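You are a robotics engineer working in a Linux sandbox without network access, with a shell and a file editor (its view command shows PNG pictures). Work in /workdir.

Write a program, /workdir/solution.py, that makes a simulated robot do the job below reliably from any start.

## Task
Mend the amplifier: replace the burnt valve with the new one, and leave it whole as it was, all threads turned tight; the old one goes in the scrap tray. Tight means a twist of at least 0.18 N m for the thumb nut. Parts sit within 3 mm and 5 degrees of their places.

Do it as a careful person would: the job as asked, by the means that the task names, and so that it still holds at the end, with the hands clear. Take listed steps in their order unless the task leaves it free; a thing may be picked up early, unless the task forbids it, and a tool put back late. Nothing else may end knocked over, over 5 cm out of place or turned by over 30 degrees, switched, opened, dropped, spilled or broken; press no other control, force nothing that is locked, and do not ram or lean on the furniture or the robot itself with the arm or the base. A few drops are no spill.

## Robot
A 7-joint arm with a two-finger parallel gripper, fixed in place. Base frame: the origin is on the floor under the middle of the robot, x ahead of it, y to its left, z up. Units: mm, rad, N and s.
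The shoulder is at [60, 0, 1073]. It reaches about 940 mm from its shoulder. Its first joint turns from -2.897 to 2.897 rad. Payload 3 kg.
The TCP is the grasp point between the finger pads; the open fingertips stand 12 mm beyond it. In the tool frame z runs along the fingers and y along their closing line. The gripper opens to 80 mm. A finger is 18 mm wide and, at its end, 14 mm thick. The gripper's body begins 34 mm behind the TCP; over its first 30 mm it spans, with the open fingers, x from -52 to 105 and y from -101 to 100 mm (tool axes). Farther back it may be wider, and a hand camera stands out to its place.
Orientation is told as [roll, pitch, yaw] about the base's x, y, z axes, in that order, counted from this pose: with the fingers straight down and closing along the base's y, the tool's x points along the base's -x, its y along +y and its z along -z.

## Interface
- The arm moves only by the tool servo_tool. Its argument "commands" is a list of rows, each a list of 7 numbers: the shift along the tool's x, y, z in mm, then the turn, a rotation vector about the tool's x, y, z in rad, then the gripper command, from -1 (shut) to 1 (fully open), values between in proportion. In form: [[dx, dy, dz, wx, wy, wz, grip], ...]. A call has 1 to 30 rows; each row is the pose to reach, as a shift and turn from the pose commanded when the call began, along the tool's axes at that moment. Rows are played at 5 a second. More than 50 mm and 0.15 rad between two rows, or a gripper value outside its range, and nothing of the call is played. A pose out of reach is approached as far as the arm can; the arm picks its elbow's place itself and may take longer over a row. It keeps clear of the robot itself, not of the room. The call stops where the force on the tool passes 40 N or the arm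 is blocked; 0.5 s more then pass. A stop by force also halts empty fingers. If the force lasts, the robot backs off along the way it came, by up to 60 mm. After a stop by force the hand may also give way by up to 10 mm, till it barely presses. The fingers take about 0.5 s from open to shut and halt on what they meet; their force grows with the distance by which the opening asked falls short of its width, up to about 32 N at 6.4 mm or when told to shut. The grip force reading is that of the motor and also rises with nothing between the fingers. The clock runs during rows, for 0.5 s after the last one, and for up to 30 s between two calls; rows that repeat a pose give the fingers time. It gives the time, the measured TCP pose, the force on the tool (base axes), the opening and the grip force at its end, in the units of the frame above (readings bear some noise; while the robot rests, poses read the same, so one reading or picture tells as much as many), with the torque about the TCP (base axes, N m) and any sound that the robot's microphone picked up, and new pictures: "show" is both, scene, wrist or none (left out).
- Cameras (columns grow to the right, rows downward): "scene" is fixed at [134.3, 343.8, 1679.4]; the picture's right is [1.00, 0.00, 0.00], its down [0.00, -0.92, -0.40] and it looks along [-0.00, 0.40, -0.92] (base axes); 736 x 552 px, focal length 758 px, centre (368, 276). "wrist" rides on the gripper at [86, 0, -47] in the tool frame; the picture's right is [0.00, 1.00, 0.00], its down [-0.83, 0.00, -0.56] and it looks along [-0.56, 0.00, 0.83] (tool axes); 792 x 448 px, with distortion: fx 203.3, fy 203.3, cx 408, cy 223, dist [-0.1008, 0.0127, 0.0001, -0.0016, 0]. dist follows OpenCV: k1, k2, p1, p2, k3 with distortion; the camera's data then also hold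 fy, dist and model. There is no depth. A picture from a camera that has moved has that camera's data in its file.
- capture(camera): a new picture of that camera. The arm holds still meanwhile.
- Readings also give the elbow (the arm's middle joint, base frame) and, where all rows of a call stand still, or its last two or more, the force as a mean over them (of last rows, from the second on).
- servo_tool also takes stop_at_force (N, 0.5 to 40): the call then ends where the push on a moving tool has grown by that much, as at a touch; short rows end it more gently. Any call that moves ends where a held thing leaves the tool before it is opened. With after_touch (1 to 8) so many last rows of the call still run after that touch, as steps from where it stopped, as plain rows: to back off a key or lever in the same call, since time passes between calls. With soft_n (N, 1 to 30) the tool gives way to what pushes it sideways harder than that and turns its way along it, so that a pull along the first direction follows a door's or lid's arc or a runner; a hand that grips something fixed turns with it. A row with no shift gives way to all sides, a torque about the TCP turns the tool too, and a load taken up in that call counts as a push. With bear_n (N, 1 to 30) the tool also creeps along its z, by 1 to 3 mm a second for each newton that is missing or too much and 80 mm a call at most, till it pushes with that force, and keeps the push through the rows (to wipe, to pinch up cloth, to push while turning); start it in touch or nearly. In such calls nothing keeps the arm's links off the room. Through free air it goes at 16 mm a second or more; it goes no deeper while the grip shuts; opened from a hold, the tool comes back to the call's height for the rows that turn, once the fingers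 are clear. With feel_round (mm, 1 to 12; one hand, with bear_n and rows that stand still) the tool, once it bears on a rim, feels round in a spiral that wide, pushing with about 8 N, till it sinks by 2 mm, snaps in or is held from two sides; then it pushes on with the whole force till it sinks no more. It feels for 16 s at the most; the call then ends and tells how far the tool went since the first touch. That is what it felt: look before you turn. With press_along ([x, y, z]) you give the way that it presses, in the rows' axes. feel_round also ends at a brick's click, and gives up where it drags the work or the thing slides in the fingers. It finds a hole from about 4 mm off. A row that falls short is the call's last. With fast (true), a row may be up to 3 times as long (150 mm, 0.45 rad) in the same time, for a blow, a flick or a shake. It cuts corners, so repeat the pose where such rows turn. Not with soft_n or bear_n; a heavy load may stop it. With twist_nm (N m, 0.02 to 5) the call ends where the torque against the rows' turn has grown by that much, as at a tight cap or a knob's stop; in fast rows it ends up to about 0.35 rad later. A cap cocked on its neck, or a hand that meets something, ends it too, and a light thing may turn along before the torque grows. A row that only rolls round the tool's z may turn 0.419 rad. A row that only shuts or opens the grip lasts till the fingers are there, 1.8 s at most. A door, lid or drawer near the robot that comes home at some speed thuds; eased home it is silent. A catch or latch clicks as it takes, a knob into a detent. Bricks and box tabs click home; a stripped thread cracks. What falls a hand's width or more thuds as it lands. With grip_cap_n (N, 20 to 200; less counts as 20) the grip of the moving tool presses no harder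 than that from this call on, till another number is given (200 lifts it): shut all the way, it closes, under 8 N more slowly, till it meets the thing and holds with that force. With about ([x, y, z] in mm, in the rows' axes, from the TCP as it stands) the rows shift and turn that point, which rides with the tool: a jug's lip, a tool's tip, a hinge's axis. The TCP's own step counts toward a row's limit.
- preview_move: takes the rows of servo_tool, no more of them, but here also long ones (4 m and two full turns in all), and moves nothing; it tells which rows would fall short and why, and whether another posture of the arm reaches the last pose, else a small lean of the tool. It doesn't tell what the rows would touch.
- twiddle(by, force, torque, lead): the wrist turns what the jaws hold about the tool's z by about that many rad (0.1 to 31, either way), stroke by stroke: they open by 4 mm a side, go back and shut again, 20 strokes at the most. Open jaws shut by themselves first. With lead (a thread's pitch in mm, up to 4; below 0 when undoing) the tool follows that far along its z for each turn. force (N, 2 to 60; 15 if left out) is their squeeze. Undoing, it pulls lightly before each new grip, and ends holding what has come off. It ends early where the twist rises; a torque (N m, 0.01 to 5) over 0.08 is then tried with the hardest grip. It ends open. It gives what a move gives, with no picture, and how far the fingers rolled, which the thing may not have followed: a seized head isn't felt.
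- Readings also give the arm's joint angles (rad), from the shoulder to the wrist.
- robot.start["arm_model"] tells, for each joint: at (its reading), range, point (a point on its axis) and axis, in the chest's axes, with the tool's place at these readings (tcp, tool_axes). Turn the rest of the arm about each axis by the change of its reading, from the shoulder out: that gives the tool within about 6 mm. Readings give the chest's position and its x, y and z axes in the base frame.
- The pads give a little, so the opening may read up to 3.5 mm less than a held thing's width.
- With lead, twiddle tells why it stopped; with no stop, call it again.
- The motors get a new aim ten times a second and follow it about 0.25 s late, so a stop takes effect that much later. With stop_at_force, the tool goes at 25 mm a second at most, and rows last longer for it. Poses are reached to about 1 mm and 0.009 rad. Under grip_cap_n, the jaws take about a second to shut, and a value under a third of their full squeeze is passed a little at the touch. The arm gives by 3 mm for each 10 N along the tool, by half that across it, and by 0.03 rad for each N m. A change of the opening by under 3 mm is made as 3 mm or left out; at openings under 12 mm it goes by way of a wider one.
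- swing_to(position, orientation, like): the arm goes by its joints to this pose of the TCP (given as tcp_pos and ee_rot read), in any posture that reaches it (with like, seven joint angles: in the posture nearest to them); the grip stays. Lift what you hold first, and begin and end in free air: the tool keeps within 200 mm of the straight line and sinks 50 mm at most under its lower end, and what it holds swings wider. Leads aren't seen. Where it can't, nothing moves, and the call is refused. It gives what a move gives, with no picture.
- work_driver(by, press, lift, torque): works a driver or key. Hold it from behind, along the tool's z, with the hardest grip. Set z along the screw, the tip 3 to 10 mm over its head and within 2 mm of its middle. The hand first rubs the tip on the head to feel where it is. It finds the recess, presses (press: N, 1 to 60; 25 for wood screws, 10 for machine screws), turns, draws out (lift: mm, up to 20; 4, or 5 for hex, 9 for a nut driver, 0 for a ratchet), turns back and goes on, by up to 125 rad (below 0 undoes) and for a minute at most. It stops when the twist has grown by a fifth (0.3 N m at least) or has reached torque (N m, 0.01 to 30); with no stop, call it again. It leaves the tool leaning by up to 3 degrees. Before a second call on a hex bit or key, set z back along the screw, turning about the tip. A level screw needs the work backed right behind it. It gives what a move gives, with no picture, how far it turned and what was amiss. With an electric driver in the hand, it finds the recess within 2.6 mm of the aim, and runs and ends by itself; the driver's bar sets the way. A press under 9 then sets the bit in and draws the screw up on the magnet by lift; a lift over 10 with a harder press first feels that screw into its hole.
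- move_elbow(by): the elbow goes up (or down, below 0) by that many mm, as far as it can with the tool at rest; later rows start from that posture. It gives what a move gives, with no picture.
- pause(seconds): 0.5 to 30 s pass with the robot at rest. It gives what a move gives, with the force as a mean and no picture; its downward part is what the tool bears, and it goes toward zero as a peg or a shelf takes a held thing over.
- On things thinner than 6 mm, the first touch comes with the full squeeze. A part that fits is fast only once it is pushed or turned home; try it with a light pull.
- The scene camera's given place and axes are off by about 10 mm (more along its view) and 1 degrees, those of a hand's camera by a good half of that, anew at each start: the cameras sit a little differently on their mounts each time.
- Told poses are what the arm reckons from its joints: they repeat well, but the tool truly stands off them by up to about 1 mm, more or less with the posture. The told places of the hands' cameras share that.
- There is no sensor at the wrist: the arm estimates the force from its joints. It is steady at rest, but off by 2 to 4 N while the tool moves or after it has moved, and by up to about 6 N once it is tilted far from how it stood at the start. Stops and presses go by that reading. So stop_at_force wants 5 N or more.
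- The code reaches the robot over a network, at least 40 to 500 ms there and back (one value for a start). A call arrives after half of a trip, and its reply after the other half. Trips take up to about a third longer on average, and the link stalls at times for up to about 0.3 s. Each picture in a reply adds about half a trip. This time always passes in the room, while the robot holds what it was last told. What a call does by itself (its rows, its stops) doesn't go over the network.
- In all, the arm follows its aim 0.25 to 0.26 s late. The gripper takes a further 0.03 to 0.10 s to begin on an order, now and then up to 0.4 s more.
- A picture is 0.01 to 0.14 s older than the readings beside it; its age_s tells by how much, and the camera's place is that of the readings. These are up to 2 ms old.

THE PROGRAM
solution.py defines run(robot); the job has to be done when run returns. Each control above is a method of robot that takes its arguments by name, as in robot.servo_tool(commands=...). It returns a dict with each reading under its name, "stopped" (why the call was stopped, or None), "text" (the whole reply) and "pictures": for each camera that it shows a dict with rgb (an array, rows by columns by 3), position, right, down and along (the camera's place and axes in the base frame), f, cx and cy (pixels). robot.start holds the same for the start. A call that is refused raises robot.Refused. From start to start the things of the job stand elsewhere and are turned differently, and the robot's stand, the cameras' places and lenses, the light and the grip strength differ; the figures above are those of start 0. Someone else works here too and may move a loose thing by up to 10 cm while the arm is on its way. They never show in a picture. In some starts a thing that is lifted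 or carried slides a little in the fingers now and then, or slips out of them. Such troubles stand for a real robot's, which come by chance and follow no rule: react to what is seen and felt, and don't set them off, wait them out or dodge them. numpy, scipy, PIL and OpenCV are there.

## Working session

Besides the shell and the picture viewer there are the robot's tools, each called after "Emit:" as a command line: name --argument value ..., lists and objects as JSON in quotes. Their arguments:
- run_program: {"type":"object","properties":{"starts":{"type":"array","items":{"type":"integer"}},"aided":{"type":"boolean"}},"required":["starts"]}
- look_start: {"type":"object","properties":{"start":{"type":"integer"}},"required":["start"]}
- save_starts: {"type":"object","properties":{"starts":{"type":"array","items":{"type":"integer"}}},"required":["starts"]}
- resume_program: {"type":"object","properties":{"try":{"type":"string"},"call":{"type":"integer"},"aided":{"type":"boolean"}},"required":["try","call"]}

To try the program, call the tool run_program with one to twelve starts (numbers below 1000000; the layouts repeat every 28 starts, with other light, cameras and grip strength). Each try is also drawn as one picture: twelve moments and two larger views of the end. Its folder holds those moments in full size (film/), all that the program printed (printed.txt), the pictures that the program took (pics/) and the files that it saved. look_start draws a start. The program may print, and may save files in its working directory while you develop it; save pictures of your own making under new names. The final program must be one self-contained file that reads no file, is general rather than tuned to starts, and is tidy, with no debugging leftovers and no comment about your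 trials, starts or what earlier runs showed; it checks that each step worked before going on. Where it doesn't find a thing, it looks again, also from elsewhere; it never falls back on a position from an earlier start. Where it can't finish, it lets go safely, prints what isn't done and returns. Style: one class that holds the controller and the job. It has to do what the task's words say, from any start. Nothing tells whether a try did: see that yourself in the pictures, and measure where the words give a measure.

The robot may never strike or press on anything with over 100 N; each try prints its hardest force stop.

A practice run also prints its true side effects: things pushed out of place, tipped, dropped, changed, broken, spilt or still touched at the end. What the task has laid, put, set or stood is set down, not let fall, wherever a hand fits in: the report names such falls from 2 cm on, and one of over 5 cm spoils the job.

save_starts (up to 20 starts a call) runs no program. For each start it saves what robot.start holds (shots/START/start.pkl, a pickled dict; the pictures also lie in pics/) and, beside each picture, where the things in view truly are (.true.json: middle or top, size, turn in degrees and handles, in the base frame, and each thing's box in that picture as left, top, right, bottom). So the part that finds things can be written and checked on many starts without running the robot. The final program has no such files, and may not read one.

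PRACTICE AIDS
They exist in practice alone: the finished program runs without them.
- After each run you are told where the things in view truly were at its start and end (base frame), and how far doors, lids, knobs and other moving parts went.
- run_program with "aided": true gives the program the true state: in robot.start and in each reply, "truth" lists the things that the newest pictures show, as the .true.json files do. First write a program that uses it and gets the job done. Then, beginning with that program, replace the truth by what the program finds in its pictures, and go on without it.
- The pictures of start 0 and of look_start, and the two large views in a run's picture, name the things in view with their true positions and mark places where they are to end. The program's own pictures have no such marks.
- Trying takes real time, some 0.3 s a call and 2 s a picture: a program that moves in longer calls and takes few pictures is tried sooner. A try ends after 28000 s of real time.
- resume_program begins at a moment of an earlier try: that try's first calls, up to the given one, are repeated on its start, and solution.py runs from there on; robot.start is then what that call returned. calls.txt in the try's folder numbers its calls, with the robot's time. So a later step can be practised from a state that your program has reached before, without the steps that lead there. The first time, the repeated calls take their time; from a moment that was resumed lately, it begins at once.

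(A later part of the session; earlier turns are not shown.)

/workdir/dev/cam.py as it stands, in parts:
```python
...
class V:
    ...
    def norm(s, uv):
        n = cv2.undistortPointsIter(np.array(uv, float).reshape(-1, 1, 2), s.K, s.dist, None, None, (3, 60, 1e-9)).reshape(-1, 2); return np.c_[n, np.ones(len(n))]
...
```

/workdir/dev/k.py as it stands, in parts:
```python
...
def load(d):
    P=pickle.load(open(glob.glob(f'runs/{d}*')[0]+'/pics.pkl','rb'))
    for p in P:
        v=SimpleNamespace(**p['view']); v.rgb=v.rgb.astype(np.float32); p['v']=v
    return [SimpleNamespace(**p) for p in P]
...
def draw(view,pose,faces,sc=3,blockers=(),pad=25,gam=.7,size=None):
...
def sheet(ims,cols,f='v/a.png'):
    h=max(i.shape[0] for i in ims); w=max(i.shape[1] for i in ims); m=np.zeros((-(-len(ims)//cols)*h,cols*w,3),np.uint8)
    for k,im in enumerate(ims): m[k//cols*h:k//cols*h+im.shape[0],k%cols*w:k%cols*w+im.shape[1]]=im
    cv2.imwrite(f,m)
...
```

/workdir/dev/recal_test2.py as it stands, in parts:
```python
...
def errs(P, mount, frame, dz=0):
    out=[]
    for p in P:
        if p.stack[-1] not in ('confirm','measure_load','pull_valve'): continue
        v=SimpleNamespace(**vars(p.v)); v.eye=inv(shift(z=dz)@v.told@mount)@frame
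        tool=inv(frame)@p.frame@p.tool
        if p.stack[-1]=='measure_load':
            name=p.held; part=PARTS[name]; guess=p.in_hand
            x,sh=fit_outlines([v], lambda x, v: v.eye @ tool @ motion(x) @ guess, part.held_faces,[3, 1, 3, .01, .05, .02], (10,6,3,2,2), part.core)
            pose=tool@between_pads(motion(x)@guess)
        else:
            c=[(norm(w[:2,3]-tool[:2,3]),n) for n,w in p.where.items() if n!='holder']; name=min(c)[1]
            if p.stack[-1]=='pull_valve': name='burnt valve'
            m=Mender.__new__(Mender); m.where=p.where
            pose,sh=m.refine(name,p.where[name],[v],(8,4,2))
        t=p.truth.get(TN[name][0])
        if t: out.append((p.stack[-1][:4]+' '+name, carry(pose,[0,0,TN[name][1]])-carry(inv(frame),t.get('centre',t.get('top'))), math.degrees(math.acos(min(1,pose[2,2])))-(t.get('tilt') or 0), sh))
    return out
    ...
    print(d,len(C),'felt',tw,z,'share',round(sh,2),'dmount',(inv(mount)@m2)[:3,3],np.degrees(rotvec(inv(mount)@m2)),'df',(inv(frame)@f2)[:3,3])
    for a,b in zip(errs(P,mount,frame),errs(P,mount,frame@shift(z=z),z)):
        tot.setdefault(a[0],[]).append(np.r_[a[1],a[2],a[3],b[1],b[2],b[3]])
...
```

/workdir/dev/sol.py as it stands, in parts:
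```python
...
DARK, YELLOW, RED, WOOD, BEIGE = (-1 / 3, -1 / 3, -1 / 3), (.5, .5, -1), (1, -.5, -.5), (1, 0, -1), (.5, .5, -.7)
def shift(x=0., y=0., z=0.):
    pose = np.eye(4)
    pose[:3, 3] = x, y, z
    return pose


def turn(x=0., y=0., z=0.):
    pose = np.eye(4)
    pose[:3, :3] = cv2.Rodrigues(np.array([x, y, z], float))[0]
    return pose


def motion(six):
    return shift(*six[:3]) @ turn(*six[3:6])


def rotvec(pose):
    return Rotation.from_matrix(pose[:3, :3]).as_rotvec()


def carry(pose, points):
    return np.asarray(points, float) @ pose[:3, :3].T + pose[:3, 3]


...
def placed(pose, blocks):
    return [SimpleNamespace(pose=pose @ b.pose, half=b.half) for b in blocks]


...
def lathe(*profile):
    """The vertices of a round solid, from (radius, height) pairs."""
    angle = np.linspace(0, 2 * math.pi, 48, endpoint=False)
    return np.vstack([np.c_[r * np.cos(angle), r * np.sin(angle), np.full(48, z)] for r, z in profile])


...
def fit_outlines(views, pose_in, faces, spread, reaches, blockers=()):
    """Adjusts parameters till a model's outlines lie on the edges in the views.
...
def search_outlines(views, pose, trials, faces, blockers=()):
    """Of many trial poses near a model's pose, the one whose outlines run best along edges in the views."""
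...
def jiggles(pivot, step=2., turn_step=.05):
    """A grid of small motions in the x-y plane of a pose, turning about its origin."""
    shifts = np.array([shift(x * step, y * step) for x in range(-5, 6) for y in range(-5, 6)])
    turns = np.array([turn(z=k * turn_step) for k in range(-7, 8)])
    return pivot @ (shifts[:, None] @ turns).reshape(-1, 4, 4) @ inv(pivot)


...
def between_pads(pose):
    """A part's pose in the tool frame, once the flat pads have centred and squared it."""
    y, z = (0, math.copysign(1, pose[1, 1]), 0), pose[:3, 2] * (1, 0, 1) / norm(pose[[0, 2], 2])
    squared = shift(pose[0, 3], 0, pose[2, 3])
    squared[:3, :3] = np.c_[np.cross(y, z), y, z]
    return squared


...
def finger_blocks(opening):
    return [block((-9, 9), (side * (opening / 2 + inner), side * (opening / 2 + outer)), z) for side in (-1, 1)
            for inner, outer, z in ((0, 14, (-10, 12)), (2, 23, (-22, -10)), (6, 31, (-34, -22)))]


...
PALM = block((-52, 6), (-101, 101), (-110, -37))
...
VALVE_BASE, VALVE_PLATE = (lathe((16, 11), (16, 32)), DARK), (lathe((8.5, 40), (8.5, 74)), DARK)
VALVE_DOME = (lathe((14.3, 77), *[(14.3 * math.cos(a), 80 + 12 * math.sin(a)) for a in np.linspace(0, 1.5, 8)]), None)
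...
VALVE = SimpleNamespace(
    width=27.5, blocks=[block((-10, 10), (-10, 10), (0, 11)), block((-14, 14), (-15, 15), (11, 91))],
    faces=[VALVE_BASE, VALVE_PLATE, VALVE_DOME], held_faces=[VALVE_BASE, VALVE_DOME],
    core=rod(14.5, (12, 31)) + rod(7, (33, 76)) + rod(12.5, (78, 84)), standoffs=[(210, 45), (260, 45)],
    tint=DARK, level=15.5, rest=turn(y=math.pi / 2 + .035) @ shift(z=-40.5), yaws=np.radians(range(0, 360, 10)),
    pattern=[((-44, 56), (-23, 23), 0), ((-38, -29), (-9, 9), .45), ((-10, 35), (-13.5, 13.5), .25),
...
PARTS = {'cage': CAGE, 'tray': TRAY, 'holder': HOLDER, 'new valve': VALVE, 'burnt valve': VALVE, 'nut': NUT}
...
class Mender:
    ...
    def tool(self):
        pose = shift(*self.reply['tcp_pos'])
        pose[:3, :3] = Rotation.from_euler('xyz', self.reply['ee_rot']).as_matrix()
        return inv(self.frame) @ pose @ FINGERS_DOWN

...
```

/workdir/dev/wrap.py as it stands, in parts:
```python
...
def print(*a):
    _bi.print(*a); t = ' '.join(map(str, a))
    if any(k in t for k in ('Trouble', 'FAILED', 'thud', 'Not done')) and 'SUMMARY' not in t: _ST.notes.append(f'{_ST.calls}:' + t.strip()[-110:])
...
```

Emit:
resume_program --try "031_start40" --call 28 --aided true

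```text
start 40: the program ran to its end; ended at 124 s after 27 calls; force stops 3, the hardest at 40 N; side effects: none; picture: runs/032_start40/film.png
truly, at the start (base frame, mm): valve cage middle [506.0, -209.0, 844.0], turned -135.0 degrees; rectifier middle [532.0, -184.0, 828.0], turned -135.0 degrees; new valve middle [453.0, -134.0, 755.0], turned -28.0 degrees; thumb nut middle [506.0, -209.0, 898.0], turned -135.0 degrees; burnt valve middle [481.0, -235.0, 833.0], turned -135.0 degrees; scrap top [359.0, -423.0, 744.0], turned -135.0 degrees; scrap tray middle [359.0, -423.0, 755.0], turned -135.0 degrees; valve holder middle [281.0, -296.0, 749.0], turned -135.0 degrees; machine head middle [72.0, -464.0, 764.0], turned -143.0 degrees; amplifier chassis middle [531.0, -234.0, 821.0], turned -135.0 degrees
truly, at the end (base frame, mm): valve cage middle [506.0, -209.0, 844.0], turned -135.0 degrees; rectifier middle [532.0, -184.0, 828.0], turned -135.0 degrees; new valve middle [453.0, -134.0, 755.0], turned -28.0 degrees; thumb nut middle [506.0, -209.0, 898.0], turned -135.0 degrees; burnt valve middle [481.0, -235.0, 833.0], turned -135.0 degrees; scrap top [359.0, -423.0, 744.0], turned -135.0 degrees; valve holder middle [281.0, -296.0, 749.0], turned -135.0 degrees; scrap tray middle [359.0, -423.0, 755.0], turned -135.0 degrees; machine head middle [72.0, -464.0, 764.0], turned -143.0 degrees; machine head middle [21.0, -515.0, 764.0], turned -130.0 degrees; machine head middle [-25.0, -561.0, 764.0], turned -139.0 degrees; amplifier chassis middle [531.0, -234.0, 821.0], turned -135.0 degrees; machine head middle [-76.0, -613.0, 764.0], turned -126.0 degrees
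[-2.48326961e-01  8.92429851e-02  1.67283172e+02] 42.0
   23 feel True at [-0.5,0.6,165.0] goal [-0.2,0.1,155.3] F [0.7, -0.9, 1.7]
touch [ -0.46004202   0.58439623 164.98317176] [505.0, -207.6, 901.9] [0.7, -0.9, 1.7]
   26 feel True at [-0.5,1.0,165.1] goal [-0.4,0.5,158.1] F [-0.9, 1.7, 2.3]
touch [ -0.45968468   1.00866015 165.08317176] [505.3, -207.9, 902.0] [-0.9, 1.7, 2.3]
   29 feel True at [-0.4,0.9,164.7] goal [-0.3,0.6,158.4] F [1.0, -0.2, 1.8]
touch [ -0.38903358   0.93788994 164.68317176] [505.2, -207.9, 901.6] [1.0, -0.2, 1.8]
   ! 34 servo_tool stopped in row 6: the force on the tool passed its limit at 40 N (the readings are from after the stop); the commanded pose is now the measured one [] [489.8, -51.9, 752.0] 80.0
   35 feel True at [-99.9,-120.0,15.0] goal [-100.0,-120.2,6.1] F [0.0, -2.2, 1.0]
touch bench [ -99.91017328 -120.03501097   14.98317176] [489.9, -52.0, 751.9] [0.0, -2.2, 1.0]
   ! 40 servo_tool stopped in row 6: the force on the tool passed its limit at 40 N (the readings are from after the stop); the commanded pose is now the measured one [] [327.7, -172.0, 752.3] 80.0
   ! 41 servo_tool stopped in row 3: the force on the tool passed its limit at 40 N (the readings are from after the stop); the commanded pose is now the measured one [] [327.9, -172.2, 752.1] 79.8
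   41 feel True at [99.6,-149.8,15.2] goal [99.7,-150.3,6.6] F [-0.2, 1.5, 3.5]
touch bench [  99.61039477 -149.7601337    15.18317176] [327.9, -172.2, 752.1] [-0.2, 1.5, 3.5]
   47 feel True at [330.1,-60.2,15.1] goal [330.3,-59.7,5.7] F [-2.1, -0.6, 2.7]
touch bench [330.13199082 -60.22241116  15.08317176] [228.4, -398.6, 752.0] [-2.1, -0.6, 2.7]
END calls 48 time 124.2
```

```bash
cd /workdir && sed -e 's/shift(z=dz)@v.told/shift(*dz)@v.told/; s/dz=0)/dz=(0,0,0))/; s/frame@shift(z=z),z)/frame@shift(*tw,z),frame[:3,:3]@np.r_[tw,z])/' dev/recal_test2.py > dev/recal_test3.py; R="031_start29 031_start40 031_start41 031_start45 031_start47 031_start50 031_start51 031_start55"; M=s python dev/recal_test3.py $R | tail -9
```

```text
conf cage          24 rms [0.92 1.39 1.97 0.   0.91 0.41 0.53 0.21 0.   0.91] max [1.63 2.51 3.02 1.02 1.16 0.43]
meas cage          32 rms [0.82 0.63 1.78 0.28 0.9  0.39 0.44 0.3  0.28 0.9 ] max [1.81 2.09 3.13 0.8  1.16 0.77]
pull burnt valve   8 rms [1.26 1.   2.01 0.   0.69 0.99 1.   0.24 0.   0.69] max [1.79 1.64 3.09 1.92 2.07 0.51]
meas burnt valve   16 rms [0.75 0.86 1.79 1.76 0.94 0.83 0.62 0.66 0.5  0.95] max [1.61 2.16 3.75 1.39 1.43 1.18]
conf tray          16 rms [1.07 1.84 1.3  0.   0.78 0.59 1.05 0.78 0.   0.78] max [1.84 3.18 2.14 1.03 1.6  1.16]
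conf new valve     19 rms [0.94 1.73 1.94 0.01 0.72 0.58 0.8  0.25 0.01 0.74] max [1.99 3.03 2.97 1.72 1.61 0.47]
meas new valve     16 rms [0.78 1.15 2.01 2.26 0.88 0.87 2.81 1.48 2.52 0.86] max [ 1.47  2.29  3.42  1.96 10.51  4.67]
conf nut           10 rms [14.15 14.52  1.93  0.    0.93 13.83 14.56  0.14  0.    0.93] max [44.63 45.76  3.1  43.68 46.04  0.24]
meas nut           8 rms [1.1  0.88 1.84 0.96 0.61 0.76 0.48 0.37 0.94 0.6 ] max [2.03 1.32 3.56 1.29 0.91 0.76]
```

```bash
cd /workdir && cat > dev/meas_test.py <<'EOF'
from k import *
import re
ims=[]
for d in sys.argv[1:]:
    P=load(d); txt=open(glob.glob(f'runs/{d}*')[0]+'/printed.txt').read()
    C=[p for p in P if 'find_amplifier' in p.stack and 'look_from' in p.stack]
    mount,frame=P[-1].mount,P[-1].frame
    tw=np.array([eval(s) for s in re.findall(r' twiddle (\[[^\]]*\])',txt)[:4]])[:,:2].mean(0)
    t=[p for p in C if 'valve cage' in p.truth][0].truth['valve cage']; z=(carry(inv(frame),t.get('centre',t.get('top')))[2]-104)
    f2=frame@shift(*tw,z); bias=f2@inv(frame)
    for p in P:
        if p.stack[-1]!='measure_load' or p.held!='new valve': continue
        v=SimpleNamespace(**vars(p.v)); v.eye=inv(bias@v.told@mount)@f2; tool=inv(f2)@p.frame@p.tool; part=VALVE; guess=p.in_hand
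        x,sh=fit_outlines([v], lambda x, v: v.eye @ tool @ motion(x) @ guess, part.held_faces,[3, 1, 3, .01, .05, .02], (10,6,3,2,2), part.core)
        pose=tool@between_pads(motion(x)@guess); t=p.truth['new valve']
        print(d,p.call,round(sh,2),x[:3],np.degrees(x[3:]),'err',carry(pose,[0,0,45.5])-carry(inv(f2),t['centre']),round(math.degrees(math.acos(pose[2,2])),1),t['tilt'])
        ims.append(draw(v,v.eye@tool@motion(x)@guess,part.held_faces,blockers=part.core,size=380,gam=.5))
sheet(ims,4)
EOF
python dev/meas_test.py 031_start29 031_start40 031_start41 031_start45 031_start47 031_start50 031_start51 031_start55
```

```text
031_start29 145 0.82 [-2.18  0.1  -1.58] [0.02 2.77 0.26] err [-0.38 -0.42 -0.8 ] 89.2 92
031_start29 151 0.87 [-0.55 -0.26 -0.49] [ 0.03 -0.13  0.46] err [-1.96  0.92  0.77] 0.2 2
031_start40 196 0.9 [-1.93 -0.43 -2.87] [0.08 3.19 1.81] err [-0.79 -1.55 -0.91] 88.8 92
031_start40 201 0.92 [-1.71  1.32  1.89] [0.   5.23 0.11] err [-1.67  0.76  1.  ] 5.3 3
031_start41 174 0.5 [-9.45 -0.65  4.28] [ 0.03 -3.6   0.75] err [-0.13 10.51 -4.67] 95.6 92
031_start41 179 0.91 [ 3.42  0.72 -1.43] [ 0.02 -0.19  0.51] err [-0.59  0.39  0.75] 0.3 2
031_start45 154 0.88 [ 0.95  0.42 -0.65] [0.   2.33 0.14] err [ 0.31 -0.11 -1.17] 89.7 92
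031_start45 160 0.86 [ 1.2  -0.22 -0.91] [0.02 0.13 0.47] err [-0.68  0.72 -0.19] 0.2 2
031_start47 128 0.74 [ 0.44 -0.03 -2.01] [0.04 3.44 1.18] err [ 0.03 -0.1  -1.74] 88.6 92
031_start47 134 0.92 [-0.25 -0.02  1.47] [0.05 3.58 1.2 ] err [0.63 1.99 0.2 ] 3.6 1
031_start50 145 0.78 [-1.98  0.99 -2.52] [0.01 1.84 0.17] err [-0.38  0.29  0.1 ] 90.0 92
031_start50 151 0.86 [ 0.93  0.39 -0.69] [-0.02 -0.18  0.15] err [-0.83  1.2   0.33] 0.3 2
031_start51 167 0.88 [-1.35  0.77 -0.56] [-0.02  3.01 -0.01] err [ 0.34  0.29 -1.95] 89.0 92
031_start51 173 0.93 [-0.9   0.57  0.04] [-0.02 -0.11 -0.23] err [ 0.25  1.98 -0.47] 0.0 3
031_start55 150 0.91 [-0.44  0.17 -0.81] [0.01 0.06 0.47] err [-0.4  -0.71  0.01] 91.9 92
031_start55 156 0.91 [0.07 0.4  0.33] [-0.03  2.7  -0.43] err [-1.54  1.31  0.87] 2.7 0
```

View /workdir/v/a.png

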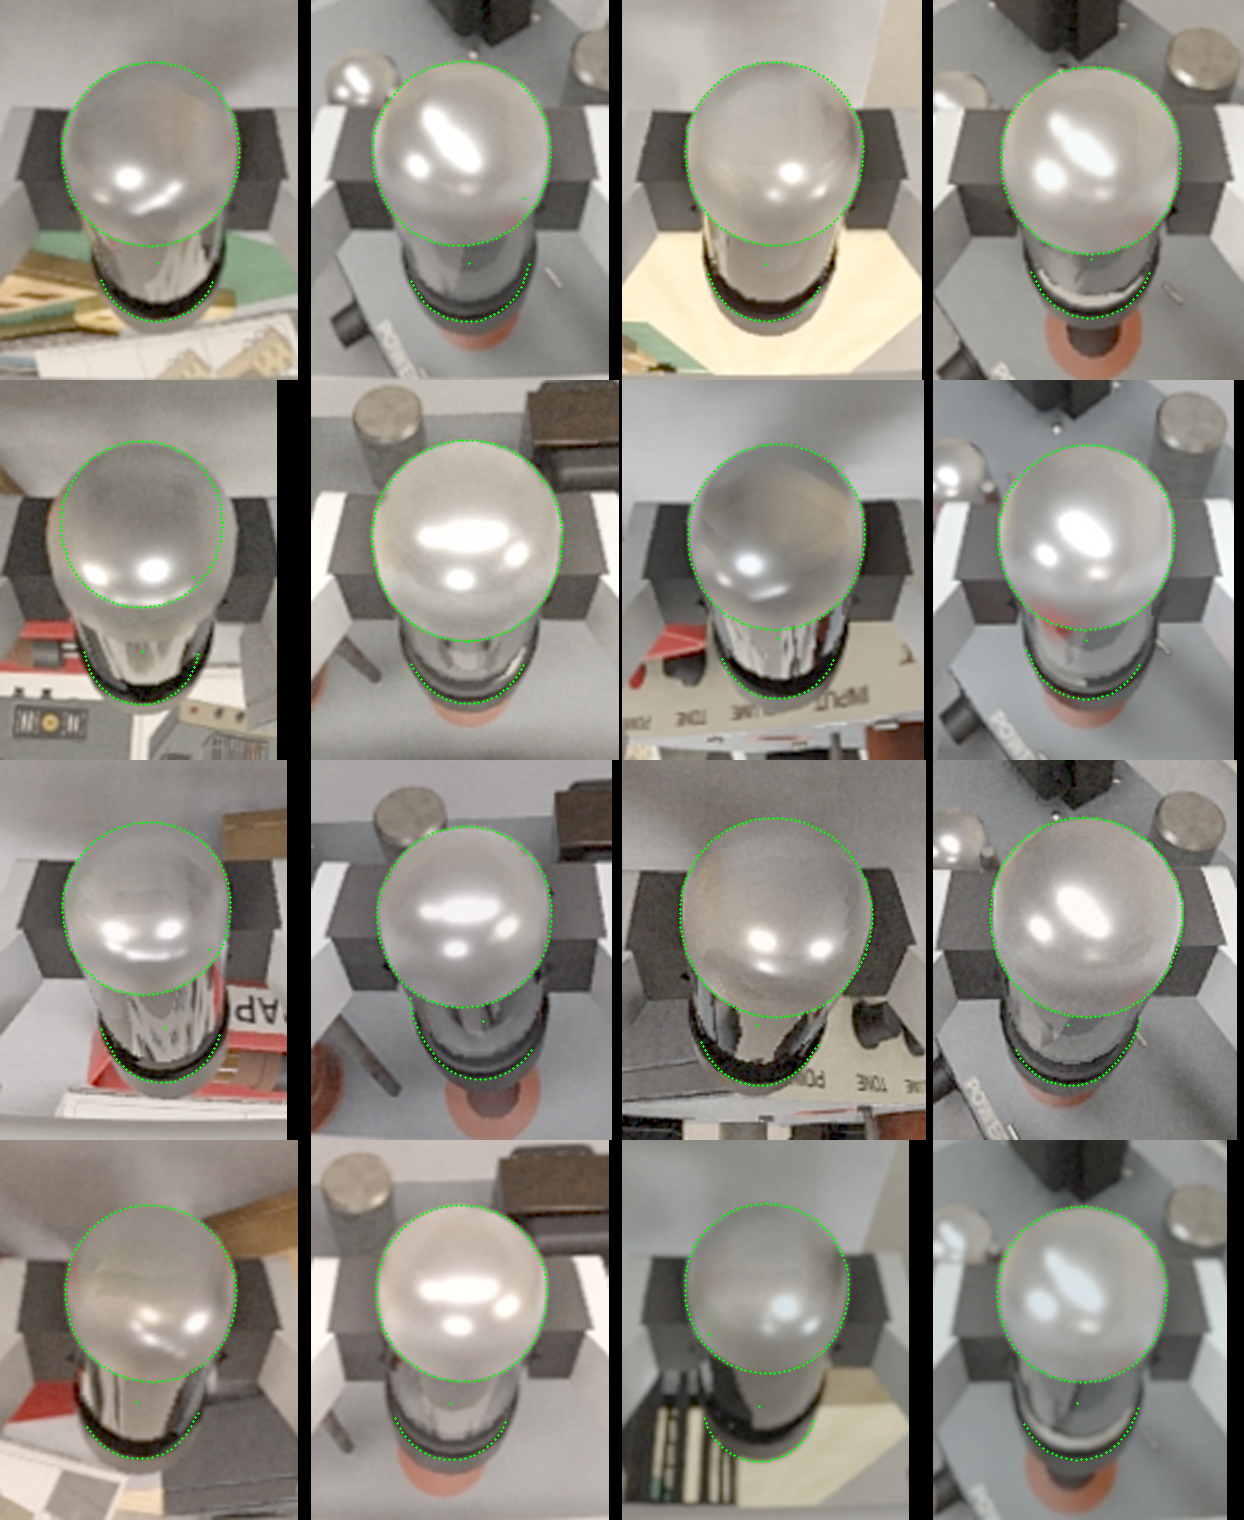

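```bash
cd /workdir && cat > dev/meas_test.py <<'EOF'
from k import *
import re,os
def cases():
    if os.path.exists('/tmp/meas.pkl'): return pickle.load(open('/tmp/meas.pkl','rb'))
    out=[]
    for d in sorted(glob.glob('runs/023*')+glob.glob('runs/031*')):
        d=d[5:]; P=load(d); txt=open(f'runs/{d}/printed.txt').read()
        mount,frame=P[-1].mount,P[-1].frame
        tw=np.array([eval(s) for s in re.findall(r' twiddle (\[[^\]]*\])',txt)[:4]])[:,:2].mean(0)
        z=-eval(re.findall(r'calibrate True share \S+ err (\[[^\]]*\])',txt)[0])[2]
        f2=frame@shift(*tw,z); bias=f2@inv(frame)
        for p in P:
            if 'measure_load' not in p.stack[-2:] or 'valve' not in p.held or p.held not in p.truth: continue
            v=SimpleNamespace(**vars(p.v)); v.eye=inv(bias@v.told@mount)@f2; tool=inv(f2)@p.frame@p.tool
            v.hand=placed(v.eye@tool,finger_blocks(p.width)+[PALM])
            t=p.truth[p.held]; out.append((d,p.call,p.held,v,tool,p.in_hand,carry(inv(f2),t['centre']),t['tilt']))
    pickle.dump(out,open('/tmp/meas.pkl','wb')); return out
C=cases()
def V(z,r=16): return (lathe((r,z)),DARK)
variants={'old':[VALVE_BASE,VALVE_DOME],'ring32':[V(32),VALVE_DOME],'ring31':[V(31),VALVE_DOME],'ring30':[V(30),VALVE_DOME],'both':[V(31),(VALVE_BASE[0],None),VALVE_DOME]}
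for key,faces in variants.items():
    rows={}; ims=[]
    for d,call,name,v,tool,guess,c,tilt in C:
        x,sh=fit_outlines([v], lambda x, v: v.eye @ tool @ motion(x) @ guess, faces,[3, 1, 3, .01, .05, .02], (10,6,3,2,2), VALVE.core)
        h=between_pads(motion(x)@guess); pose=tool@h
        e=(carry(pose,[0,0,45.5])-c)@tool[:3,:3]; dt=math.degrees(math.acos(min(1,pose[2,2])))-tilt
        rows.setdefault((name,tilt>45),[]).append(np.r_[e,dt,sh])
        if key==sys.argv[1] and name[0]==sys.argv[2]: ims.append(draw(v,v.eye@tool@motion(x)@guess,faces,blockers=VALVE.core,size=240,gam=.5)); print(d,call,rows[name,tilt>45][-1],tilt)
    print(key)
    for k,r in rows.items(): r=np.array(r); print('  ',k,len(r),'median',np.median(r,0),'rms',np.sqrt((r**2).mean(0))[:4],'max',abs(r).max(0)[:4])
    if ims: sheet(ims,7)
EOF
python dev/meas_test.py ring31 n
```

```text
old
   ('burnt valve', False) 20 median [-0.23 -0.09 -0.22 -0.55  0.98] rms [0.68 0.66 0.82 0.81] max [1.23 1.43 1.42 1.85]
   ('burnt valve', True) 20 median [-0.06  0.13 -0.44 -0.02  0.93] rms [0.52 0.75 1.04 1.43] max [1.1  1.4  3.99 6.25]
   ('new valve', True) 18 median [ 0.26  0.08  1.   -2.63  0.84] rms [2.33 0.56 1.91 2.63] max [9.56 1.56 6.5  3.57]
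   ('new valve', False) 18 median [ 0.39  0.07  1.13 -1.78  0.9 ] rms [0.71 0.4  1.35 2.21] max [1.42 0.74 2.3  3.14]
ring32
   ('burnt valve', False) 20 median [-0.11 -0.09 -1.91  2.54  0.93] rms [0.68 0.66 2.3  2.62] max [1.3  1.43 3.98 4.08]
   ('burnt valve', True) 20 median [-0.03  0.13 -1.92  2.67  0.87] rms [0.44 0.75 2.12 2.8 ] max [0.88 1.4  3.29 4.39]
   ('new valve', True) 18 median [ 0.02  0.08 -0.62  0.36  0.9 ] rms [2.13 0.56 1.13 2.64] max [8.82 1.56 3.25 8.12]
   ('new valve', False) 18 median [ 0.27  0.07 -0.24  0.42  0.97] rms [0.71 0.4  1.04 0.71] max [1.54 0.74 2.64 1.23]
023_start29 163 [ 0.42 -0.47 -0.86 -0.09  0.95] 92
023_start29 169 [-0.25 -0.38 -1.03  0.23  0.92] 3
023_start30 156 [ 0.77  0.15 -0.48 -0.18  0.88] 92
023_start30 161 [ 0.2   0.74 -1.53  0.31  0.95] 3
023_start37 145 [-0.28  0.2  -0.3   0.07  0.83] 92
023_start37 151 [-0.91  0.29 -1.42 -0.68  0.99] 1
023_start41 189 [ 0.77  0.48 -1.26  0.21  0.9 ] 92
023_start41 194 [-0.49  0.03 -1.71  1.06  0.98] 1
023_start45 156 [-0.47 -0.76 -0.42  0.44  0.99] 92
023_start45 162 [-0.05 -0.07 -0.09  0.52  0.92] 2
023_start46 121 [ 0.17  0.56 -0.77  0.59  0.93] 92
023_start46 127 [-0.   -0.72 -0.58  0.55  0.99] 3
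023_start47 200 [-0.02 -0.71 -0.91  0.26  0.95] 92
023_start47 207 [ 0.88  0.19  0.34 -0.53  0.96] 1
023_start50 147 [-1.05  0.58 -1.34  0.52  0.91] 92
023_start50 153 [ 0.54  0.16  0.43 -1.11  0.96] 5
023_start52 143 [ 0.07 -0.14 -0.51  0.23  0.93] 92
023_start52 148 [-0.44 -0.35 -0.55 -0.1   1.  ] 2
023_start55 154 [ 0.25  0.29 -1.15  0.23  0.83] 92
023_start55 160 [ 1.35  0.06 -0.39  0.13  0.98] 3
031_start29 145 [ 0.57 -0.05 -0.94 -0.02  0.87] 92
031_start29 151 [ 1.02 -0.37  0.18  0.73  0.95] 2
031_start40 196 [-0.72  1.56 -0.9  -0.08  0.92] 92
031_start40 201 [ 1.04 -0.55  0.24  0.02  1.  ] 3
031_start41 174 [-8.89  0.1   3.46  7.83  0.58] 92
031_start41 179 [ 0.67 -0.6  -0.93  0.14  0.99] 2
031_start45 154 [-0.12 -0.3  -0.39  0.3   0.89] 92
031_start45 160 [-0.08  0.08 -0.61  0.48  0.91] 2
031_start47 128 [ 0.22 -0.   -0.48 -0.04  0.82] 92
031_start47 134 [ 0.36  0.57  0.24 -0.22  0.98] 1
031_start50 145 [-0.04  0.06  0.08  7.26  0.45] 92
031_start50 151 [0.5  0.51 0.01 0.4  0.91] 2
031_start51 167 [ 0.3  -0.45 -0.04  0.14  0.87] 92
031_start51 173 [-0.1   0.18  0.    0.2   1.  ] 3
031_start55 150 [-0.41  0.71  0.01 -0.    0.92] 92
031_start55 156 [ 1.1   0.19 -0.13  0.47  0.99] 0
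ring31
   ('burnt valve', False) 20 median [-0.14 -0.09 -2.13  2.41  0.92] rms [0.67 0.66 2.3  2.59] max [1.3  1.43 3.82 3.85]
   ('burnt valve', True) 20 median [-0.02  0.13 -1.75  2.42  0.87] rms [0.44 0.75 2.02 2.63] max [0.88 1.4  3.2  4.14]
   ('new valve', True) 18 median [ 0.03  0.08 -0.49  0.22  0.89] rms [2.15 0.56 1.1  2.53] max [8.89 1.56 3.46 7.83]
   ('new valve', False) 18 median [ 0.28  0.07 -0.26  0.22  0.98] rms [0.69 0.4  0.78 0.53] max [1.35 0.74 1.71 1.11]
ring30
   ('burnt valve', False) 20 median [-0.16 -0.09 -1.98  2.18  0.93] rms [0.67 0.66 2.19 2.42] max [1.28 1.43 3.66 3.62]
   ('burnt valve', True) 20 median [-0.03  0.13 -1.59  2.2   0.87] rms [0.44 0.75 1.87 2.41] max [0.89 1.4  3.   3.89]
   ('new valve', True) 18 median [ 0.03  0.08 -0.39  0.04  0.9 ] rms [2.16 0.56 1.08 2.42] max [8.96 1.56 3.69 7.53]
   ('new valve', False) 18 median [0.28 0.07 0.03 0.06 0.97] rms [0.71 0.4  0.98 0.51] max [1.57 0.74 2.83 0.99]
both
   ('burnt valve', False) 20 median [-0.22 -0.09 -0.23 -0.54  0.83] rms [0.68 0.66 0.83 0.8 ] max [1.24 1.43 1.44 1.84]
   ('burnt valve', True) 20 median [-0.04  0.13 -0.53  0.11  0.84] rms [0.47 0.75 0.65 0.39] max [1.   1.4  1.32 1.04]
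   ('new valve', True) 18 median [ 0.12  0.08 -0.45  0.04  0.88] rms [0.48 0.56 0.71 0.55] max [0.99 1.56 1.27 2.16]
   ('new valve', False) 18 median [ 0.3   0.07  0.28 -0.06  0.95] rms [0.74 0.4  1.26 1.42] max [1.58 0.74 3.1  4.72]
```

```bash
cd /workdir && cat > dev/meas_test2.py <<'EOF'
from k import *
C=pickle.load(open('/tmp/meas.pkl','rb'))
def V(z,r=16): return (lathe((r,z)),DARK)
def measure(v,tool,in_hand,faces,thr,spread):
    def fit(guess, reaches):
        x, share = fit_outlines([v], lambda x, v: v.eye @ tool @ motion(x) @ guess, faces, spread, reaches, VALVE.core)
        return between_pads(motion(x) @ guess), share
    pose, share = fit(in_hand, (10, 6, 3, 2, 2)); load=tool@in_hand
    if share < thr:
        trials = jiggles(tool @ turn(x=math.pi / 2), 1.5) @ load
        found = search_outlines([v], load, trials, faces, VALVE.core)
        other, better = fit(inv(tool) @ found, (4, 3, 2))
        if better > share + .05: pose,share=other,better
    return pose,share
S=[3, 1, 3, .01, .05, .02]
variants={'old':([VALVE_BASE,VALVE_DOME],.55,S),'ring':([V(31),VALVE_DOME],.55,S),'ring.8':([V(31),VALVE_DOME],.8,S),'both':([V(31),(VALVE_BASE[0],None),VALVE_DOME],.8,S),'ringw':([V(31),VALVE_DOME],.8,[3,1,3,.01,.1,.02])}
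for key in sys.argv[1:]:
    faces,thr,sp=variants[key]
    rows={}; rng=np.random.default_rng(0)
    for d,call,name,v,tool,guess,c,tilt in C:
        if name[0]!='n': continue
        good,_=measure(v,tool,guess,variants['both'][0] if tilt>45 else variants['ring'][0],.8,S)
        for size in (0,.3,.3,.3,1,1,1):
            g=shift(*rng.uniform(-1,1,3)*[6,0,4]*size)@turn(y=rng.uniform(-.25,.25)*size)@good
            h,sh=measure(v,tool,g,faces,thr,sp)
            rows.setdefault((size,tilt>45),[]).append(np.r_[norm((h-good)[:3,3]),np.degrees(norm(rotvec(inv(h)@good))),sh])
    print(key)
    for k,r in sorted(rows.items()): r=np.array(r); print('  ',k,len(r),'median',np.median(r,0),'bad',(r[:,0]>2.5).sum(),'max',r.max(0)[:2],'bad shares',np.sort(r[r[:,0]>2.5,2])[-5:])
EOF
(python dev/meas_test2.py old ring ring.8 > /tmp/a.txt & python dev/meas_test2.py both ringw > /tmp/b.txt; wait); cat /tmp/a.txt /tmp/b.txt
```

```text
old
   (0, False) 18 median [3.82 2.71 0.93] bad 15 max [4.5  3.15] bad shares [0.93 0.93 0.95 0.96 0.96]
   (0, True) 18 median [2.73 1.97 0.85] bad 11 max [4.73 3.31] bad shares [0.85 0.88 0.89 0.9  0.94]
   (0.3, False) 54 median [3.33 2.38 0.92] bad 38 max [4.89 3.42] bad shares [0.96 0.96 0.96 0.96 0.96]
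   (0.3, True) 54 median [2.73 1.98 0.85] bad 32 max [4.84 3.38] bad shares [0.9  0.9  0.94 0.94 0.95]
   (1, False) 54 median [3.19 2.35 0.9 ] bad 33 max [17.86 15.06] bad shares [0.93 0.93 0.96 0.96 0.96]
   (1, True) 54 median [3.64 2.67 0.81] bad 35 max [21.74 15.85] bad shares [0.86 0.87 0.88 0.89 0.95]
ring
   (0, False) 18 median [0.02 0.01 0.97] bad 0 max [0.02 0.02] bad shares []
   (0, True) 18 median [0.12 0.09 0.9 ] bad 0 max [0.22 0.17] bad shares []
   (0.3, False) 54 median [0.02 0.01 0.98] bad 1 max [3.46 2.48] bad shares [0.88]
   (0.3, True) 54 median [0.11 0.07 0.9 ] bad 0 max [0.22 0.17] bad shares []
   (1, False) 54 median [0.07 0.04 0.95] bad 22 max [17.19 12.49] bad shares [0.9  0.9  0.92 0.94 0.96]
   (1, True) 54 median [0.15 0.11 0.87] bad 17 max [21.77 15.87] bad shares [0.82 0.83 0.83 0.83 0.9 ]
ring.8
   (0, False) 18 median [0.02 0.01 0.97] bad 0 max [0.02 0.02] bad shares []
   (0, True) 18 median [0.12 0.09 0.9 ] bad 0 max [0.22 0.17] bad shares []
   (0.3, False) 54 median [0.02 0.01 0.98] bad 1 max [3.46 2.48] bad shares [0.88]
   (0.3, True) 54 median [0.11 0.07 0.9 ] bad 0 max [0.22 0.17] bad shares []
   (1, False) 54 median [0.05 0.03 0.96] bad 18 max [17.19 12.49] bad shares [0.9  0.9  0.92 0.94 0.96]
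   (1, True) 54 median [0.14 0.1  0.9 ] bad 7 max [10.8  7.8] bad shares [0.82 0.83 0.83 0.83 0.9 ]
both
   (0, False) 18 median [0.2  0.16 0.95] bad 1 max [4.07 2.91] bad shares [0.85]
   (0, True) 18 median [0.01 0.   0.89] bad 0 max [0.04 0.01] bad shares []
   (0.3, False) 54 median [0.2  0.15 0.95] bad 5 max [7.34 5.19] bad shares [0.85 0.9  0.92 0.96 0.97]
   (0.3, True) 54 median [0.01 0.01 0.89] bad 0 max [0.05 0.02] bad shares []
   (1, False) 54 median [0.22 0.15 0.95] bad 12 max [17.39 12.61] bad shares [0.84 0.93 0.94 0.96 0.96]
   (1, True) 54 median [0.03 0.02 0.87] bad 10 max [19.77 14.4 ] bad shares [0.7  0.72 0.81 0.81 0.82]
ringw
   (0, False) 18 median [0.02 0.01 0.98] bad 0 max [0.02 0.02] bad shares []
   (0, True) 18 median [0.11 0.09 0.9 ] bad 0 max [0.22 0.17] bad shares []
   (0.3, False) 54 median [0.02 0.01 0.97] bad 1 max [3.37 2.41] bad shares [0.88]
   (0.3, True) 54 median [0.12 0.08 0.9 ] bad 0 max [0.22 0.17] bad shares []
   (1, False) 54 median [0.04 0.02 0.96] bad 18 max [17.16 12.46] bad shares [0.9  0.92 0.93 0.94 0.97]
   (1, True) 54 median [0.14 0.1  0.9 ] bad 7 max [10.62  7.66] bad shares [0.82 0.82 0.83 0.83 0.9 ]
```

```bash
cd /workdir && python - <<'EOF'
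s=open('dev/meas_test2.py').read()
s=s.replace("if better > share + .05:","if better > share + MARGIN:").replace("S=[3, 1","import os; MARGIN=float(os.environ['MG'])\nS=[3, 1").replace("variants={","variants={'all':([V(31),VALVE_DOME],1.1,S),")
open('dev/meas_test2.py','w').write(s)
EOF
(MG=.02 python dev/meas_test2.py all > /tmp/a.txt & MG=-.03 python dev/meas_test2.py all > /tmp/b.txt; wait); cat /tmp/a.txt /tmp/b.txt
```

```text
all
   (0, False) 18 median [0.02 0.01 0.97] bad 0 max [0.02 0.02] bad shares []
   (0, True) 18 median [0.12 0.09 0.9 ] bad 0 max [0.22 0.17] bad shares []
   (0.3, False) 54 median [0.02 0.01 0.98] bad 0 max [0.04 0.04] bad shares []
   (0.3, True) 54 median [0.11 0.07 0.9 ] bad 0 max [0.22 0.17] bad shares []
   (1, False) 54 median [0.02 0.01 0.97] bad 2 max [16.09 11.76] bad shares [0.81 0.87]
   (1, True) 54 median [0.14 0.09 0.9 ] bad 2 max [3.6 2.6] bad shares [0.61 0.7 ]
all
   (0, False) 18 median [0.02 0.01 0.97] bad 0 max [0.06 0.02] bad shares []
   (0, True) 18 median [0.12 0.08 0.9 ] bad 0 max [0.18 0.13] bad shares []
   (0.3, False) 54 median [0.02 0.01 0.98] bad 0 max [0.08 0.03] bad shares []
   (0.3, True) 54 median [0.13 0.09 0.9 ] bad 0 max [0.2  0.14] bad shares []
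   (1, False) 54 median [0.02 0.01 0.97] bad 1 max [4.44 3.18] bad shares [0.81]
   (1, True) 54 median [0.13 0.09 0.9 ] bad 2 max [3.6 2.6] bad shares [0.61 0.7 ]
```

```bash
cd /workdir && cat > dev/meas_test3.py <<'EOF'
from k import *
import re,os
TN = {'nut': ('thumb nut', 8), 'cage': ('valve cage', 46), 'new valve': ('new valve', 45.5), 'burnt valve': ('burnt valve', 45.5)}
C=[]
for d in sorted(glob.glob('runs/023*')+glob.glob('runs/031*')):
    d=d[5:]; P=load(d); txt=open(f'runs/{d}/printed.txt').read()
    mount,frame=P[-1].mount,P[-1].frame
    tw=np.array([eval(s) for s in re.findall(r' twiddle (\[[^\]]*\])',txt)[:4]])[:,:2].mean(0)
    z=-eval(re.findall(r'calibrate True share \S+ err (\[[^\]]*\])',txt)[0])[2]
    f2=frame@shift(*tw,z); bias=f2@inv(frame)
    for p in P:
        if 'measure_load' not in p.stack[-2:] or p.held not in sys.argv[1:] or TN[p.held][0] not in p.truth: continue
        v=SimpleNamespace(**vars(p.v)); v.eye=inv(bias@v.told@mount)@f2; tool=inv(f2)@p.frame@p.tool
        v.hand=placed(v.eye@tool,finger_blocks(p.width)+[PALM])
        t=p.truth[TN[p.held][0]]; C.append((d,p.call,p.held,v,tool,p.in_hand,carry(inv(f2),t['centre']),t['tilt']))
rng=np.random.default_rng(0); rows={}
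for d,call,name,v,tool,guess,c,tilt in C:
    part=PARTS[name]
    def fit(guess, reaches):
        x, share = fit_outlines([v], lambda x, v: v.eye @ tool @ motion(x) @ guess, part.held_faces, [3, 1, 3, .01, .05, .02], reaches, part.core)
        return between_pads(motion(x) @ guess), share
    for size in (0,1,1):
        g=shift(*rng.uniform(-1,1,3)*[5,0,4]*size)@turn(y=rng.uniform(-.2,.2)*size)@guess
        a,sa=fit(g,(10,6,3,2,2)); load_=tool@g
        b,sb=fit(inv(tool)@search_outlines([v],load_,jiggles(tool @ turn(x=math.pi / 2), 1.5) @ load_,part.held_faces,part.core),(4,3,2))
        def e(h):
            pose=tool@h; return norm(carry(pose,[0,0,TN[name][1]])-c), abs(math.degrees(math.acos(min(1,pose[2,2])))-tilt)
        rows.setdefault((name,size),[]).append(np.r_[e(a),e(b if sa<.55 and sb>sa+.1 else a),e(b if sb>sa+.02 else a),e(b if sb>sa+.05 else a)])
for k,r in rows.items(): r=np.array(r); print(k,len(r),'\n  rms',np.sqrt((r**2).mean(0)),'\n  max',r.max(0))
EOF
(python dev/meas_test3.py nut 'burnt valve' > /tmp/a.txt & python dev/meas_test3.py cage > /tmp/b.txt; wait); cat /tmp/a.txt /tmp/b.txt
```

```text
('nut', 0) 31 
  rms [ 2.45 38.08  2.45 38.08  2.4  38.4   2.49 38.08] 
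  max [  8.79 177.05   8.79 177.05   7.7  177.05   8.79 177.05]
('nut', 1) 62 
  rms [ 2.79 37.02  2.85 37.    3.4  36.87  3.41 36.91] 
  max [ 10.08 178.26  11.57 178.26  15.6  178.26  15.6  178.26]
('burnt valve', 0) 40 
  rms [1.32 1.16 1.32 1.16 1.15 0.61 1.15 0.61] 
  max [4.2  6.25 4.2  6.25 2.01 1.85 2.01 1.85]
('burnt valve', 1) 80 
  rms [2.95 3.88 2.72 3.56 1.22 0.71 1.67 1.94] 
  max [11.48 17.96 11.48 17.96  3.19  2.9   6.85 12.95]
('cage', 0) 64 
  rms [0.76 0.33 0.76 0.33 0.76 0.33 0.76 0.33] 
  max [1.4  0.97 1.4  0.97 1.4  0.97 1.4  0.97]
('cage', 1) 128 
  rms [4.56 3.79 2.93 0.66 1.72 0.55 1.72 0.55] 
  max [13.08 12.88 12.52  4.76 11.59  3.   11.59  3.  ]
```

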